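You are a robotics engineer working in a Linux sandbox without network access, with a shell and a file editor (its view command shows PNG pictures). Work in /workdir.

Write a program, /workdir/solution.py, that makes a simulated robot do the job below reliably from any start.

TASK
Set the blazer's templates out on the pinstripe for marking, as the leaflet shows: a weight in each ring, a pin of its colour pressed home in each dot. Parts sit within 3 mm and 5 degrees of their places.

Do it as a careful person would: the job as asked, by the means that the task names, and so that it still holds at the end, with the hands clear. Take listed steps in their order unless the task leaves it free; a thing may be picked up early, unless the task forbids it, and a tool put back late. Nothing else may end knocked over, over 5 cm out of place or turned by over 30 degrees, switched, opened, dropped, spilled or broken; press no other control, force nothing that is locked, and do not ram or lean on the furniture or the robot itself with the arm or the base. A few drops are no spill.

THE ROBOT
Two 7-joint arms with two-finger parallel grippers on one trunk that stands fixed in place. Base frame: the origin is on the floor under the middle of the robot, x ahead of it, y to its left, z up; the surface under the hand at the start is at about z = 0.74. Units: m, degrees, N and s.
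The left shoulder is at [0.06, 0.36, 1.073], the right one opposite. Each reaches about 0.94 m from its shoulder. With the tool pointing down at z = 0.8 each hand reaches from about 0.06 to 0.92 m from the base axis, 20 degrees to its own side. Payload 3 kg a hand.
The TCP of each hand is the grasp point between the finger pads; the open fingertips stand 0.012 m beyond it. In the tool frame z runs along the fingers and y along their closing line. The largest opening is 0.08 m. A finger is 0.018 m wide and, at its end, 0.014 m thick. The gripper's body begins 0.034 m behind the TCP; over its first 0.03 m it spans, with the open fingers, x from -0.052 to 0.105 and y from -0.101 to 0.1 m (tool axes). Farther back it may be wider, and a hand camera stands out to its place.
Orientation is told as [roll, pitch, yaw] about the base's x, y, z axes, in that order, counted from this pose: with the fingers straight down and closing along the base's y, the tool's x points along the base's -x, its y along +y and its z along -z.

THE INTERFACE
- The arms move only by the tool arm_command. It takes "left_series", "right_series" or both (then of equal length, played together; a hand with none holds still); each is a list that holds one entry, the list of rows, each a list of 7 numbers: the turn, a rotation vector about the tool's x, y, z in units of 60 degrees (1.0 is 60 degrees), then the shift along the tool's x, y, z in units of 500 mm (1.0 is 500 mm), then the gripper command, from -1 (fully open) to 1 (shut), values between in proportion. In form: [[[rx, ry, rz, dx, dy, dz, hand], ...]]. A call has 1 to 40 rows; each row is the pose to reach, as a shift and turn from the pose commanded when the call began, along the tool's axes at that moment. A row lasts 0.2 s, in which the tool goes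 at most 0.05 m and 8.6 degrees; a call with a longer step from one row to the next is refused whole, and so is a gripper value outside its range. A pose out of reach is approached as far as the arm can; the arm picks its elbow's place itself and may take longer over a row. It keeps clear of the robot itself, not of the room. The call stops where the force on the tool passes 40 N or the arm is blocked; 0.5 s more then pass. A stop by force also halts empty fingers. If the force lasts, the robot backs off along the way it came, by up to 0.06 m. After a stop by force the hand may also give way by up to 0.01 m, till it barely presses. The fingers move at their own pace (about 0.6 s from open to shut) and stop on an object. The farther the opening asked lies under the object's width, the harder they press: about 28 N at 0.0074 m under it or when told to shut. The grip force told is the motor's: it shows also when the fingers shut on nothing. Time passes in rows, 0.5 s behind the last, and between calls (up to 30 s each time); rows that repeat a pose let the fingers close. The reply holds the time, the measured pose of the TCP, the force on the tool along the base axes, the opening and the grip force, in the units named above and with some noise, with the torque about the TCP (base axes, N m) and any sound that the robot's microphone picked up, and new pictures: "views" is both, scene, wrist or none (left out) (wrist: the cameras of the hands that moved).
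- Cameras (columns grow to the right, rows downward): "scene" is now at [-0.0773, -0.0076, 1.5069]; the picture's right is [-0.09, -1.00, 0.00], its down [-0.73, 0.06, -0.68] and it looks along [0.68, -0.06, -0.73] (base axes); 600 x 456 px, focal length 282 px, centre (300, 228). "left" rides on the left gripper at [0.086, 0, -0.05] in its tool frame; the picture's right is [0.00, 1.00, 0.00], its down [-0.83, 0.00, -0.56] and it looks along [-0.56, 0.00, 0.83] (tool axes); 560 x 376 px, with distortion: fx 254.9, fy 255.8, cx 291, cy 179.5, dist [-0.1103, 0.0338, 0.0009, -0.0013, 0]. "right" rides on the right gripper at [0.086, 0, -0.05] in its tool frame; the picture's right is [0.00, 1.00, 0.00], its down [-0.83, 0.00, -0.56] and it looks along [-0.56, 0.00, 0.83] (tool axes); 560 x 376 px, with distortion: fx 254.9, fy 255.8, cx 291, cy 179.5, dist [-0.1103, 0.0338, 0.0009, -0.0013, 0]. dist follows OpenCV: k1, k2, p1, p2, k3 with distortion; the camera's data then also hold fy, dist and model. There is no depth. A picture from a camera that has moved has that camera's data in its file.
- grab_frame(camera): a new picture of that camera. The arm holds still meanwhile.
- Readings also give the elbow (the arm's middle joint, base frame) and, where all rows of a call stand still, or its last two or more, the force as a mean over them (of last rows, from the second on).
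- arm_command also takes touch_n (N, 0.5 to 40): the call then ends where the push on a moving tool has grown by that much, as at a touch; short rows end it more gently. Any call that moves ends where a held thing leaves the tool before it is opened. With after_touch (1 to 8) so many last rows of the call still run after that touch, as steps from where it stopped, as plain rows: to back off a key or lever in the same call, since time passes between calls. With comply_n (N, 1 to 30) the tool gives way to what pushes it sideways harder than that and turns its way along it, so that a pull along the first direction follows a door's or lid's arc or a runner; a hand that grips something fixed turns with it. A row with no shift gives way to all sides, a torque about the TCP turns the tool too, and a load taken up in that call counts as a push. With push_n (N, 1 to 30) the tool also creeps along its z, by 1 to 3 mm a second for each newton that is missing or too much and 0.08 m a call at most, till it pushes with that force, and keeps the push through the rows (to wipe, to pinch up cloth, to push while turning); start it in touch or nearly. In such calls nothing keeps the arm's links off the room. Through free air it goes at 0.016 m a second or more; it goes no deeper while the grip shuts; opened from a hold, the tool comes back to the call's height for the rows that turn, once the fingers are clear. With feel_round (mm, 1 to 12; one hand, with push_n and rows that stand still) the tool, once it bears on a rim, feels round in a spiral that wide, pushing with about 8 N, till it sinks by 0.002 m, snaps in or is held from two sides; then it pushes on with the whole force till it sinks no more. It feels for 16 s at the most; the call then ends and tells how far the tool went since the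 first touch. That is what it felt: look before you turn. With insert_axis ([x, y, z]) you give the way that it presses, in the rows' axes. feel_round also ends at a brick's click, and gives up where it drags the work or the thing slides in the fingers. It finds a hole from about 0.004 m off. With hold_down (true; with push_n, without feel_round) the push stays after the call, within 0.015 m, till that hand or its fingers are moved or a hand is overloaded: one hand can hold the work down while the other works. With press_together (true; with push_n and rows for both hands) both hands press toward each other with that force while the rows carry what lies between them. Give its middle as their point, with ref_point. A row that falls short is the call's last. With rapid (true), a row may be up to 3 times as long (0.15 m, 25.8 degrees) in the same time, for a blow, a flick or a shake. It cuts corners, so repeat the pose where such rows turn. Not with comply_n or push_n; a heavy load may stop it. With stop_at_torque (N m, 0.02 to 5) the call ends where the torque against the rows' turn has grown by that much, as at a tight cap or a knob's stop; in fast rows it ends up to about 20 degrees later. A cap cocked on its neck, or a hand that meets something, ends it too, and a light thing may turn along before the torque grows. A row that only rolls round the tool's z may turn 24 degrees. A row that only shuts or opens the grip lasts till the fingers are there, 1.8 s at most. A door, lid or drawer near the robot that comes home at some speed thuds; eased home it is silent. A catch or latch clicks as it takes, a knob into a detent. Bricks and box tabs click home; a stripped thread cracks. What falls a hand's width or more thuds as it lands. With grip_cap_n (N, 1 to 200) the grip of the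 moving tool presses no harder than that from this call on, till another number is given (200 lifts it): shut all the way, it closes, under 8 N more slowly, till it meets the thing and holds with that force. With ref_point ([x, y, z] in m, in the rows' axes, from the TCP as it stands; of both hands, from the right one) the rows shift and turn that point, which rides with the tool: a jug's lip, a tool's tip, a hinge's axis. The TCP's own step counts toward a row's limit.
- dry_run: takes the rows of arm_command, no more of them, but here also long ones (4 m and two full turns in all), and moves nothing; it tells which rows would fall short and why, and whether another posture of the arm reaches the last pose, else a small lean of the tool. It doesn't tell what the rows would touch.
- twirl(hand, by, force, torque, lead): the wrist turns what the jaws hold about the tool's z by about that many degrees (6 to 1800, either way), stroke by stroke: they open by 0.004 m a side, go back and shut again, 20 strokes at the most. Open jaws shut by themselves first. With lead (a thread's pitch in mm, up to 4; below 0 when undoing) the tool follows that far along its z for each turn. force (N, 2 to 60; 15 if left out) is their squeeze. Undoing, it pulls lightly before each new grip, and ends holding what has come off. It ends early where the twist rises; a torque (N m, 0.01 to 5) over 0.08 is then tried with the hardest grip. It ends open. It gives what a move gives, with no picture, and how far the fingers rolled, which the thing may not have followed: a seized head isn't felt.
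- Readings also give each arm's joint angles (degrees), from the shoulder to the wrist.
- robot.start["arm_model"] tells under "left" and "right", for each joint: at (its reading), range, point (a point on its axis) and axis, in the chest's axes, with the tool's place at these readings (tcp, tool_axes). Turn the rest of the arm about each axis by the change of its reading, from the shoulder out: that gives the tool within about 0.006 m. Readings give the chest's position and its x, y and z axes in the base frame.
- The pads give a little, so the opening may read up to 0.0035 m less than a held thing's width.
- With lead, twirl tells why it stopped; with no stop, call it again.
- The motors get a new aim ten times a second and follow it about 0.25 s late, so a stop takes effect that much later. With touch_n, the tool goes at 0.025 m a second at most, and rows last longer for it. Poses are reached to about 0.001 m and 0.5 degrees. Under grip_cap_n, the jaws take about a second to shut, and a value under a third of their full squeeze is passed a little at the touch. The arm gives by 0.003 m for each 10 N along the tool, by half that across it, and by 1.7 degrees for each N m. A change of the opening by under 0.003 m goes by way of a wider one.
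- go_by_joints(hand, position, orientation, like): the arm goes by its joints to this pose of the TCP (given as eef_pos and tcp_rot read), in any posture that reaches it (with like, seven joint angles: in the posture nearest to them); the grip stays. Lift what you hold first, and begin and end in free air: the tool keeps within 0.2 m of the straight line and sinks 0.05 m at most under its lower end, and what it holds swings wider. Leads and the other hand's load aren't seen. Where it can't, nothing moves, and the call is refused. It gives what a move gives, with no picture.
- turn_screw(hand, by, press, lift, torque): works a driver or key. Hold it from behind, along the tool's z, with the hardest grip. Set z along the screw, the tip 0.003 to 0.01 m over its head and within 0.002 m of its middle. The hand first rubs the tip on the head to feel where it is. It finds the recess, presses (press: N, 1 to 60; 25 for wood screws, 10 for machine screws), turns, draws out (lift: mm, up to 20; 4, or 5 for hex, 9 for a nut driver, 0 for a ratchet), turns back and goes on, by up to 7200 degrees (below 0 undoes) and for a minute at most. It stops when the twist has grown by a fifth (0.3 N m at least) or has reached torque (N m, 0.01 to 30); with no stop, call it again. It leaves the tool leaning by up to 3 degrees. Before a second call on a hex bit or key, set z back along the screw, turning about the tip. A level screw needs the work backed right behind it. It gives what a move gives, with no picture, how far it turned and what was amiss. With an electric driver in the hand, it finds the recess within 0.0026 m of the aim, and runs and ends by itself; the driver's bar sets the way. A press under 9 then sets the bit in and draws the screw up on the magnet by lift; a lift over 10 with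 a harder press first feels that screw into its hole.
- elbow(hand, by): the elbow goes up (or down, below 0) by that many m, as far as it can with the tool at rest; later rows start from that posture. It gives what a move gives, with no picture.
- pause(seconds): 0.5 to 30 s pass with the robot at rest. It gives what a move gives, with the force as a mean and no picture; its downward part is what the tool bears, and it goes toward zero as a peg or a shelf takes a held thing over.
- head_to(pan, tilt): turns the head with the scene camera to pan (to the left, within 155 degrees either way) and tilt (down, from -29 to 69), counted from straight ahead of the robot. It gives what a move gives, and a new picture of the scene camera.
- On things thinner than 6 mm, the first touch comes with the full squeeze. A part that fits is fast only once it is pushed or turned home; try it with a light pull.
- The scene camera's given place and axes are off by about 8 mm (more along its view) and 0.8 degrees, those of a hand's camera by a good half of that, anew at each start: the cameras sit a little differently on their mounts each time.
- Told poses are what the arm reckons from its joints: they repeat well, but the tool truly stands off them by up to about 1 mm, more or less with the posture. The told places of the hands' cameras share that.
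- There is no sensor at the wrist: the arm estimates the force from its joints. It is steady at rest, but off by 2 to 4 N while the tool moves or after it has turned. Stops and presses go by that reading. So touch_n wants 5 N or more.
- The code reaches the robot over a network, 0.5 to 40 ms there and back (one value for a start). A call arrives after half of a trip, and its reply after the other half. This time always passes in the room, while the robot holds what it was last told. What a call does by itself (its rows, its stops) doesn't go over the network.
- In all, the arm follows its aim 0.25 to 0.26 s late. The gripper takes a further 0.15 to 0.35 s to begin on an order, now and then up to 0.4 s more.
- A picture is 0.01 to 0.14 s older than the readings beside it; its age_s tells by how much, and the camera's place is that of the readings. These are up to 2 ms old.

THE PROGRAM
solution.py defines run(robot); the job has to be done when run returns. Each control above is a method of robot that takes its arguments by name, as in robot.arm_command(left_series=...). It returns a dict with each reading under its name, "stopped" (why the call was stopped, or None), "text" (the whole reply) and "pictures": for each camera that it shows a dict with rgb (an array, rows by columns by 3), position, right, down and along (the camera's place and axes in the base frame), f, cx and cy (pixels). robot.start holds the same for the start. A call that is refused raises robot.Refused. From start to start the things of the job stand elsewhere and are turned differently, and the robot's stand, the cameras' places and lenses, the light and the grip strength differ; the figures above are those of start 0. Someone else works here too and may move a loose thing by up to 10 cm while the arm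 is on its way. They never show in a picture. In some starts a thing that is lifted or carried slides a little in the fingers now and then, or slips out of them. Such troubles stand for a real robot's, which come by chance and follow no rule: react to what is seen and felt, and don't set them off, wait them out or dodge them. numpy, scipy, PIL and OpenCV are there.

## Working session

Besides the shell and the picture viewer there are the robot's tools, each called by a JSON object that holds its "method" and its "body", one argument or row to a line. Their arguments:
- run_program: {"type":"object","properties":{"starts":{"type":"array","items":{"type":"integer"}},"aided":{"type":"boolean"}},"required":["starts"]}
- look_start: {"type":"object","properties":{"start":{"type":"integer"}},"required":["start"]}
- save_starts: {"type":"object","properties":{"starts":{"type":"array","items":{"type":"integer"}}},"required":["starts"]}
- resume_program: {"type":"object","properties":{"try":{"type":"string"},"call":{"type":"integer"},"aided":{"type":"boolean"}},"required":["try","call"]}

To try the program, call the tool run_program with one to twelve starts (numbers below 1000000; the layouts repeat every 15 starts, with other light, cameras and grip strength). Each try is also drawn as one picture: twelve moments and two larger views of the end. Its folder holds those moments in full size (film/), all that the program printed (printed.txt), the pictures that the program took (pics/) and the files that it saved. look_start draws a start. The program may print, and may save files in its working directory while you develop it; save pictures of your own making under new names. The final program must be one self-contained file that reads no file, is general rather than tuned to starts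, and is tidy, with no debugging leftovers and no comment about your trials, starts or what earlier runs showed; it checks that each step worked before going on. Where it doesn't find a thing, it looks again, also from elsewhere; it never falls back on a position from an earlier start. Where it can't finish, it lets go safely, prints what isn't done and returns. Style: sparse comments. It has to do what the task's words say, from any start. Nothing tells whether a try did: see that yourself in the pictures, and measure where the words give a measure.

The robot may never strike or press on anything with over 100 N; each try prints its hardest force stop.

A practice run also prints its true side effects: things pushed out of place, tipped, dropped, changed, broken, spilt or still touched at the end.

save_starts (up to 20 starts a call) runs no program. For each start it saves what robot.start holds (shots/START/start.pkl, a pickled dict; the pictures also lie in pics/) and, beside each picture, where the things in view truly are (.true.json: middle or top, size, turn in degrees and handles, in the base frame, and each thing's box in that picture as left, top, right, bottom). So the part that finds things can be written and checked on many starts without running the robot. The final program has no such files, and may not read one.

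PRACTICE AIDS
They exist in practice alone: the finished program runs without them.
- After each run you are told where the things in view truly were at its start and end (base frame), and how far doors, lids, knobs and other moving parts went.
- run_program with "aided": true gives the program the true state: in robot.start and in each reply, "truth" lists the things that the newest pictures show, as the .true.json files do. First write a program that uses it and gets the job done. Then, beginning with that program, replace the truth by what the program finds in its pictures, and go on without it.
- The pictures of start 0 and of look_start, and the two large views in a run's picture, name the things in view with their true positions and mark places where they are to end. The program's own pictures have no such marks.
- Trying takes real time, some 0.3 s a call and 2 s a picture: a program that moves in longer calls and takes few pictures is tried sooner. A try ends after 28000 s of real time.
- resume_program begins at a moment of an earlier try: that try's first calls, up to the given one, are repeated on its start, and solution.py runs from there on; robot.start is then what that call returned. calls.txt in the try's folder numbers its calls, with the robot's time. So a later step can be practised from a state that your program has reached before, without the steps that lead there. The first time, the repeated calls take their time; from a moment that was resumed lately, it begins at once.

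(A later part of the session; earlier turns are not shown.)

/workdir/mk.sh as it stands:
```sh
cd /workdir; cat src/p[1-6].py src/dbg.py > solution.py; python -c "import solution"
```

View /workdir/m.png

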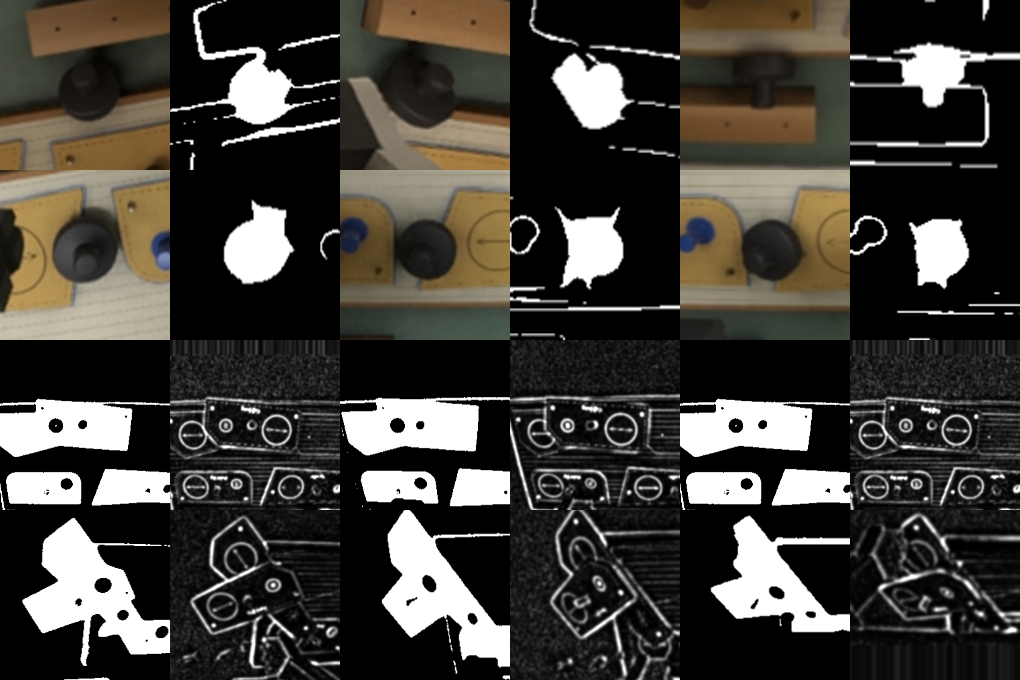

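```bash
cd /workdir && sh mk.sh && wc -l src/*.py && cat src/p1.py src/p2.py
```

```text
    15 src/chaos.py
    29 src/collect.py
    53 src/dbg.py
   122 src/p1.py
   366 src/p2.py
   400 src/p3.py
   256 src/p4.py
   270 src/p5.py
   594 src/p6.py
  2105 total
"""Lays the blazer's templates on the pinstripe, then pins them and weights them."""
from copy import copy
from dataclasses import dataclass, replace
from functools import cached_property
from itertools import islice, product

import cv2
import numpy as np
from scipy import ndimage
from scipy.spatial.transform import Rotation

UP = np.array([0.0, 0.0, 1.0])
DOWNWARD = np.diag([-1.0, 1.0, -1.0])
ROUGH_TABLE = 0.74
FINGERTIP = 0.012


class Setback(Exception):
    """A step did not work; it may be tried again."""


# ---------------------------------------------------------------- geometry

def frame(position=(0, 0, 0), axes=None):
    pose = np.eye(4)
    pose[:3, 3] = position
    if axes is not None:
        pose[:3, :3] = axes
    return pose


def turn(vector):
    return cv2.Rodrigues(np.array(vector, float))[0]


def turn_of(axes):
    return Rotation.from_matrix(axes).as_rotvec()


def euler(roll=0.0, pitch=0.0, yaw=0.0):
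    x, y, z = np.diag(np.radians([roll, pitch, yaw]))
    return turn(z) @ turn(y) @ turn(x)


def tool_axes(yaw=0.0, pitch=0.0, roll=0.0):
    return euler(roll, pitch, yaw) @ DOWNWARD


def apply(pose, points):
    return np.asarray(points) @ pose[:3, :3].T + pose[:3, 3]


def apply_each(poses, points):
    return points @ np.swapaxes(poses[:, :3, :3], 1, 2) + poses[:, None, :3, 3]


def inverse(pose):
    return frame(-pose[:3, 3] @ pose[:3, :3], pose[:3, :3].T)


def shifted(pose, by):
    return frame(by) @ pose


def length(vectors):
    return np.linalg.norm(vectors, axis=-1)


def unit(vectors):
    return vectors / np.maximum(length(vectors), 1e-12)[..., None]


def swing(start, end):
    """The shortest rotation vector from one direction to another."""
    normal = np.cross(start, end)
    return unit(normal) * np.arctan2(length(normal), start @ end)


def tilt(pose):
    return np.degrees(np.arccos(np.clip(pose[2, 2], -1, 1)))


def heading(vector):
    return np.degrees(np.arctan2(vector[1], vector[0]))


def wrap(degrees):
    return (degrees + 180) % 360 - 180


def at_height(points, z):
    points = np.asarray(points, float)
    return np.concatenate([points[..., :2], np.full(points.shape[:-1] + (1,), z)], -1)


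def circle(count):
    angles = np.arange(count) * 2 * np.pi / count
    return np.c_[np.cos(angles), np.sin(angles)]


def grid(*ticks):
    return np.stack(np.meshgrid(*ticks, indexing='ij'), -1)


def rows_between(start, end, step):
    change = inverse(start) @ end
    return max(length(change[:3, 3]) / step, np.degrees(length(turn_of(change[:3, :3]))) / 8)


def eased(rows):
    """The shares of a way that its rows reach, with a short row at each end."""
    pace = np.r_[0.4, np.ones(int(np.ceil(rows))), 0.4] if rows > 1 else np.ones(1)
    return np.cumsum(pace) / pace.sum()


def segment(start, end, step=0.04):
    """Tool poses along a straight line."""
    shift, spin = end[:3, 3] - start[:3, 3], turn_of(end[:3, :3] @ start[:3, :3].T)
    return [frame(start[:3, 3] + shift * part, turn(spin * part) @ start[:3, :3])
            for part in eased(rows_between(start, end, step))]


# ---------------------------------------------------------------- arms

class Chain:
    """An arm's kinematics, to foresee the postures that a path leads through."""

    def __init__(self, model, chest, side):
        self.side = side
        self.zero = np.radians(model['at'])
        self.low, self.high = np.radians(model['range']).T
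        self.points = apply(chest, model['point'])
        self.axes = unit(np.array(model['axis']) @ chest[:3, :3].T)
        axes = Rotation.from_matrix(np.transpose(model['tool_axes'])).as_matrix()
        self.tool = chest @ frame(model['tcp'], axes)

    def forward(self, joints):
        axes, shift = np.eye(3), np.zeros(3)
        points, directions = np.empty((7, 3)), np.empty((7, 3))
        for i, angle in enumerate(joints - self.zero):
            points[i], directions[i] = axes @ self.points[i] + shift, axes @ self.axes[i]
            axes = axes @ turn(self.axes[i] * angle)
            shift = points[i] - axes @ self.points[i]
        return frame(shift, axes) @ self.tool, points, directions

    def slack(self, joints):
        """Degrees left to the nearest joint stop or to a stretched elbow."""
        return np.degrees(min((joints - self.low).min(), (self.high - joints).min(), joints[3] - np.radians(36)))

    def miss(self, joints, pose):
        """The tool's way to the pose, and how each joint moves the tool."""
        now, points, directions = self.forward(joints)
        error = np.r_[pose[:3, 3] - now[:3, 3], cv2.Rodrigues(pose[:3, :3] @ now[:3, :3].T)[0][:, 0]]
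        return error, np.hstack([np.cross(directions, now[:3, 3] - points), directions]).T

    def follow(self, joints, poses):
        """The postures that rows of these poses lead through, or None where the arm can't keep to them."""
        least, postures = min(3.0, self.slack(joints) - 2), [joints]
        for pose in poses:
            for _ in range(8):
                error, jacobian = self.miss(joints, pose)
                if length(error) < 3e-4:
                    break
                joints = joints + jacobian.T @ np.linalg.solve(jacobian @ jacobian.T + 1e-6 * np.eye(6), error)
            else:
                return None
            if self.slack(joints) < least or abs(joints - postures[-1]).max() > 0.4:
                return None
            postures.append(joints)
        return postures

    def posture(self, pose, slack=6):
        """The joint angles that reach the pose with the elbow up, or None."""
        if not self.may_reach(pose):
            return None
        wrist = pose[:3, 3] - 0.207 * pose[:3, 2] - self.points[0]
        joints = np.radians([-self.side * heading(wrist), 30, 0, 105, 0, 45, -45])
        now, _, directions = self.forward(joints)
        joints[6] += turn_of(turn(swing(pose[:3, 2], now[:3, 2])) @ pose[:3, :3] @ now[:3, :3].T) @ directions[6]
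        ease = np.array([1, 1, 0.05, 1, 0.3, 1, 1])
        for _ in range(25):
            error, jacobian = self.miss(joints, pose)
            step = -0.7 * joints * [0, 0, 1, 0, 1, 0, 0]
            step += ease * (jacobian.T @ np.linalg.solve(jacobian * ease @ jacobian.T + 1e-6 * np.eye(6),
                                                         error - jacobian @ step))
            if length(error) < 3e-4 and length(step) < 0.01:
                return joints if self.slack(joints) > slack else None
            joints = joints + step / max(1, 2 * abs(step).max())
        return None

    def legs(self, start, end, leeway, depth=3):
        """Postures to pass through so that the tool keeps near the straight line."""
        first, middle, last = (self.forward(joints)[0] for joints in np.linspace(start, end, 3))
        bow = (middle - (first + last) / 2)[:3, 3]
        between = self.posture(shifted(middle, -bow)) if depth and max(length(bow), -6 * bow[2]) > leeway else None
        if between is None:
            return [end]
        return self.legs(start, between, leeway, depth - 1) + self.legs(between, end, leeway, depth - 1)

    def stretches(self, postures, step):
        """The way through the postures in short stretches, each with one posture a row."""
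        dense = np.vstack([np.linspace(*pair, 9) for pair in zip(postures, postures[1:])])
        poses = [self.forward(joints)[0] for joints in dense]
        rows = np.cumsum([0] + [rows_between(*pair, step) for pair in zip(poses, poses[1:])])
        ends = np.linspace(0, rows[-1], 2 + int(np.ptp(dense, axis=0).max() / 1.2))
        for first, last in zip(ends, ends[1:]):
            yield np.transpose([np.interp(first + (last - first) * eased(last - first), rows, joint) for joint in dense.T])

    def may_reach(self, pose):
        behind = pose[:3, 3] - 0.207 * pose[:3, 2] - self.points[0]
        along = behind @ pose[:3, 2]
        return np.hypot(along, length(behind - along * pose[:3, 2]) - 0.088) < 0.715

    def balls(self, joints):
        """Centres of balls of LINK_RADIUS that cover the elbow, forearm and wrist, then the hand."""
        tool, points, directions = self.forward(joints)
        elbow, wrist, bulge = points[3], points[4], -self.side * 0.075 * directions[5]
        return np.array([elbow + 0.065 * directions[3], elbow - 0.065 * directions[3],
                         wrist + self.side * 0.36 * directions[4], wrist + self.side * 0.24 * directions[4],
                         wrist + self.side * 0.12 * directions[4] + 0.7 * bulge, wrist + bulge, wrist,
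                         *apply(tool, [(0, 0, -0.24), (0, 0, -0.16), (0, 0.06, -0.07), (0, -0.06, -0.07),
                                       (0.06, 0, -0.05), (0, 0, -0.035)])])


LINK_RADIUS, LINK_BALLS, ARMS_APART = 0.062, 8, 0.135


class Arm:
    """One arm with its camera. Poses are the told ones plus an offset that makes both arms agree."""

    def __init__(self, robot, name):
        self.robot, self.name, self.reading = robot, name, robot.start
        self.side = 1 if name == 'left' else -1
        self.chain = Chain(robot.start['arm_model'][name], frame(robot.start['chest position']), self.side)
        self.offset = np.zeros(3)
        self.aim = self.pose
        self.width = self.opening
        picture = robot.start['pictures'][name]
        axes = Rotation.from_matrix(np.c_[picture['right'], picture['down'], picture['along']]).as_matrix()
        self.mount = inverse(self.pose) @ frame(picture['position'], axes)
        self.gain = np.ones(3, np.float32)
        self.home = frame([0.43, self.side * 0.36, 1.0], tool_axes())
        self.held, self.hold, self.feels_hold = None, None, True

    @property
    def pose(self):
        roll, pitch, yaw = self.reading[self.name + '_tcp_rot']
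        return frame(self.reading[self.name + '_eef_pos'] + self.offset, tool_axes(yaw, pitch, roll))

    @property
    def joints(self):
        return np.radians(self.reading[self.name + '_joint angles'])

    @property
    def opening(self):
        return self.reading[self.name + '_opening']

    @property
    def shut_on_nothing(self):
        return self.feels_hold and self.opening < 0.007

    @property
    def at_home(self):
        return np.allclose(self.aim, self.home, atol=0.015)

    @property
    def load(self):
        return apply(self.hold, self.held.body) if self.held else None

    @property
    def force(self):
        return np.array(self.reading[self.name + '_contact_force'])

    def play(self, poses, rest=0, **options):
        """Runs through the poses; returns why the arm stopped early, or None."""
        poses = list(poses) + [poses[-1]] * rest
        grip = float(np.clip(1 - self.width / 0.04, -1, 1))
        for first in range(0, len(poses), 40):
            part = poses[first:first + 40]
            steps = [inverse(self.aim) @ pose for pose in part]
            rows = [np.r_[np.degrees(turn_of(s[:3, :3])) / 60, s[:3, 3] / 0.5, grip].tolist() for s in steps]
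            try:
                self.reading = self.robot.arm_command(**{self.name + '_series': [rows]}, **options)
            except self.robot.Refused as refusal:
                raise Setback(f'a move was refused: {refusal}') from refusal
            trouble = self.reading['stopped']
            if not trouble and 'out of reach' in self.reading['text']:
                miss = inverse(part[-1]) @ self.pose
                if length(miss[:3, 3]) > 0.003 or length(turn_of(miss[:3, :3])) > 0.02:
                    trouble = 'out of reach'
            if trouble:
                self.aim = self.pose
                return trouble
            self.aim = part[-1]
            jlog('R', self, self.aim, self.joints)  #DBG
        return None

    def line(self, pose, step=0.04, rest=0, **options):
        return self.play(segment(self.aim, pose, step), rest, **options)

    def nudge(self, by, step=0.01, rest=0, **options):
        return self.line(shifted(self.aim, by), step, rest, **options)

    def grip(self, width, force=200):
        self.width = width
        self.play([self.aim], grip_cap_n=force)

    def insist(self, trouble):
        if trouble:
            raise Setback(f'the {self.name} arm was stopped: {trouble}')

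    def by_joints(self, posture):
        """Tells whether the robot took the move."""
        pose = self.chain.forward(posture)[0]
        try:
            self.reading = self.robot.go_by_joints(
                hand=self.name, position=(pose[:3, 3] - self.offset).tolist(), like=np.degrees(posture).tolist(),
                orientation=Rotation.from_matrix(pose[:3, :3] @ DOWNWARD).as_euler('xyz', degrees=True).tolist())
        except self.robot.Refused:
            dbg('   >> REFUSED', self.name, pose[:3, 3], np.degrees(self.joints).round(), np.degrees(posture).round())  #DBG
            return False
        self.aim = self.pose if self.reading['stopped'] else pose
        jlog('J', self, pose, posture)  #DBG
        self.insist(self.reading['stopped'])
        return True

    def travel(self, postures):
        """Goes through free air by way of the postures. A load is carried slowly, by rows."""
        while postures and not self.held and self.by_joints(postures[0]):
            postures = postures[1:]
        if postures:
            for stretch in self.chain.stretches([self.joints, *postures], 0.018 if isinstance(self.held, Pin) else 0.028):
                self.insist(self.play([self.chain.forward(joints)[0] for joints in stretch]))
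                if abs(self.joints - stretch[-1]).max() > 0.12:
                    self.by_joints(stretch[-1])

    def swing_to(self, pose):
        posture = self.chain.posture(pose)
        if posture is None:
            raise Setback(f'a pose is beyond the {self.name} arm')
        self.travel([posture])

    def look(self):
        self.play([self.aim], views='wrist')
        pictures = self.reading['pictures']
        if self.name not in pictures:
            pictures = self.robot.grab_frame(camera=self.name)['pictures']
        return View(self, pictures[self.name])


# ---------------------------------------------------------------- pictures

def finger_sections(width):
    """Corners of each finger's cross sections, from the tip to the root, in the tool frame."""
    levels = [(FINGERTIP, 0.009, 0.0, 0.014), (-0.008, 0.009, 0.0, 0.016),
              (-0.024, 0.0105, 0.012, 0.030), (-0.036, 0.0105, 0.012, 0.031)]
    return np.array([[[(sx * half, side * (width / 2 + y), z) for sx, y in ((-1, a), (1, a), (1, b), (-1, b))]
                      for z, half, a, b in levels] for side in (-1, 1)])


def ramp(values, low, high):
    return np.clip((values - low) / (high - low), 0, 1)


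def blur(image, sigma):
    return cv2.GaussianBlur(image, (0, 0), sigma)


def sample(image, pixels):
    flat = np.moveaxis(pixels[..., ::-1], -1, 0).reshape(2, -1)
    return ndimage.map_coordinates(image, flat, order=1).reshape(pixels.shape[:-1])


class View:
    """A picture from a hand's camera. Its colours are scaled so that the cloth is grey."""

    def __init__(self, arm, picture):
        self.arm, self.opening = arm, arm.opening
        self.told = shifted(arm.pose, -arm.offset)
        self.raw = picture['rgb']
        self.focal = np.array([picture['f'], picture.get('fy', picture['f'])])
        self.centre = np.array([picture['cx'], picture['cy']]) - 0.5
        self.distortion = np.array(picture.get('dist', np.zeros(5)), float)
        keep(self, picture)  #DBG

    @property
    def tool(self):
        return shifted(self.told, self.arm.offset)

    @property
    def camera(self):
        return self.tool @ self.arm.mount

    def project(self, points, camera=None):
        local = apply(inverse(self.camera if camera is None else camera), points)
        depth = np.maximum(local[..., 2], 1e-3)
        x, y = np.clip(local[..., 0] / depth, -3, 3), np.clip(local[..., 1] / depth, -3, 3)
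        k1, k2, p1, p2, k3 = self.distortion
        r = x * x + y * y
        radial = 1 + r * (k1 + r * (k2 + r * k3))
        return np.stack([x * radial + 2 * p1 * x * y + p2 * (r + 2 * x * x),
                         y * radial + 2 * p2 * x * y + p1 * (r + 2 * y * y)], -1) * self.focal + self.centre

    def on_level(self, pixel, z):
        """Where the ray through a pixel meets the height z."""
        seen = ((np.asarray(pixel, float) - self.centre) / self.focal).reshape(1, 1, 2)
        camera = self.camera
        ray = camera[:3, :3] @ np.r_[cv2.undistortPoints(seen, np.eye(3), self.distortion).ravel(), 1]
        return camera[:3, 3] + ray * (z - camera[2, 3]) / min(ray[2], -1e-3)

    def paint(self, image, points, value, margin=0):
        hull = cv2.convexHull(np.round(self.project(points.reshape(-1, 3))).astype(np.int32))
        cv2.fillConvexPoly(image, hull, value)
        if margin:
            cv2.polylines(image, [hull], True, value, 2 * margin)

    @cached_property
    def open(self):
        """1 where the hand is not in the way."""
        mask = np.zeros(self.raw.shape[:2], np.float32)
        mask[3:-22, 3:-3] = 1
        for finger, level in product(finger_sections(self.opening), range(3)):
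            self.paint(mask, apply(self.tool, finger[level:level + 2]), 0, 4)
        return mask

    @cached_property
    def smooth(self):
        return np.moveaxis(blur(self.raw.astype(np.float32), 0.7), -1, 0).copy()

    @property
    def rgb(self):
        return self.smooth * self.arm.gain[:, None, None] + 4

    @cached_property
    def ink(self):
        red, _, blue = self.rgb
        return (blue - red) / blur(blue, 3)

    @cached_property
    def lines(self):
        """Thin blue lines on a pale ground."""
        red, green, _ = self.rgb
        pale = (blur(red, 2) > 0.93 * blur(green, 2)) & (red < 1.35 * green)
        return np.clip(self.ink - blur(self.ink, 2), 0, 0.03) * cv2.erode(pale * self.open, np.ones((5, 5)))

    @cached_property
    def red(self):
        red, green, blue = self.rgb
        return np.maximum(np.minimum(red - green, red - 2 * green + blue), 0) / blur(red, 2.5)

    @cached_property
    def blue(self):
        red, green, blue = self.rgb
        return np.maximum(np.minimum(blue - green, 2 * (blue - green) - (green - red)), 0) / blur(blue, 2.5)

    @cached_property
    def card(self):
        red, green, blue = self.rgb
        return np.maximum(np.minimum(red, green) - blue, 0) / blur(green, 2.5)

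    @cached_property
    def yellow(self):
        _, green, blue = self.rgb
        return (green - blue) / blur(green, 10)

    @cached_property
    def dark(self):
        red, green, _ = self.rgb
        light = green + 2 * np.maximum(green - red, 0)
        return -light / blur(light, 10)

    @cached_property
    def dark_bulk(self):
        """Darkness without the thin printed lines."""
        return cv2.morphologyEx(self.dark, cv2.MORPH_OPEN, cv2.getStructuringElement(cv2.MORPH_ELLIPSE, (7, 7)))

    @cached_property
    def table(self):
        red, green, blue = (blur(plane, 0.8) for plane in self.rgb)
        return (red < 0.915 * green) * (abs(blue / green - 1) < 0.12) * self.open

    @cached_property
    def black(self):
        red, green, blue = (blur(plane, 1.2) for plane in self.rgb)
        neutral = (abs(red / green - 1.04) < 0.115) & (abs(blue / green - 1.08) < 0.2)
        return neutral * (green < 0.55 * np.percentile(green, 97)) * self.open
```

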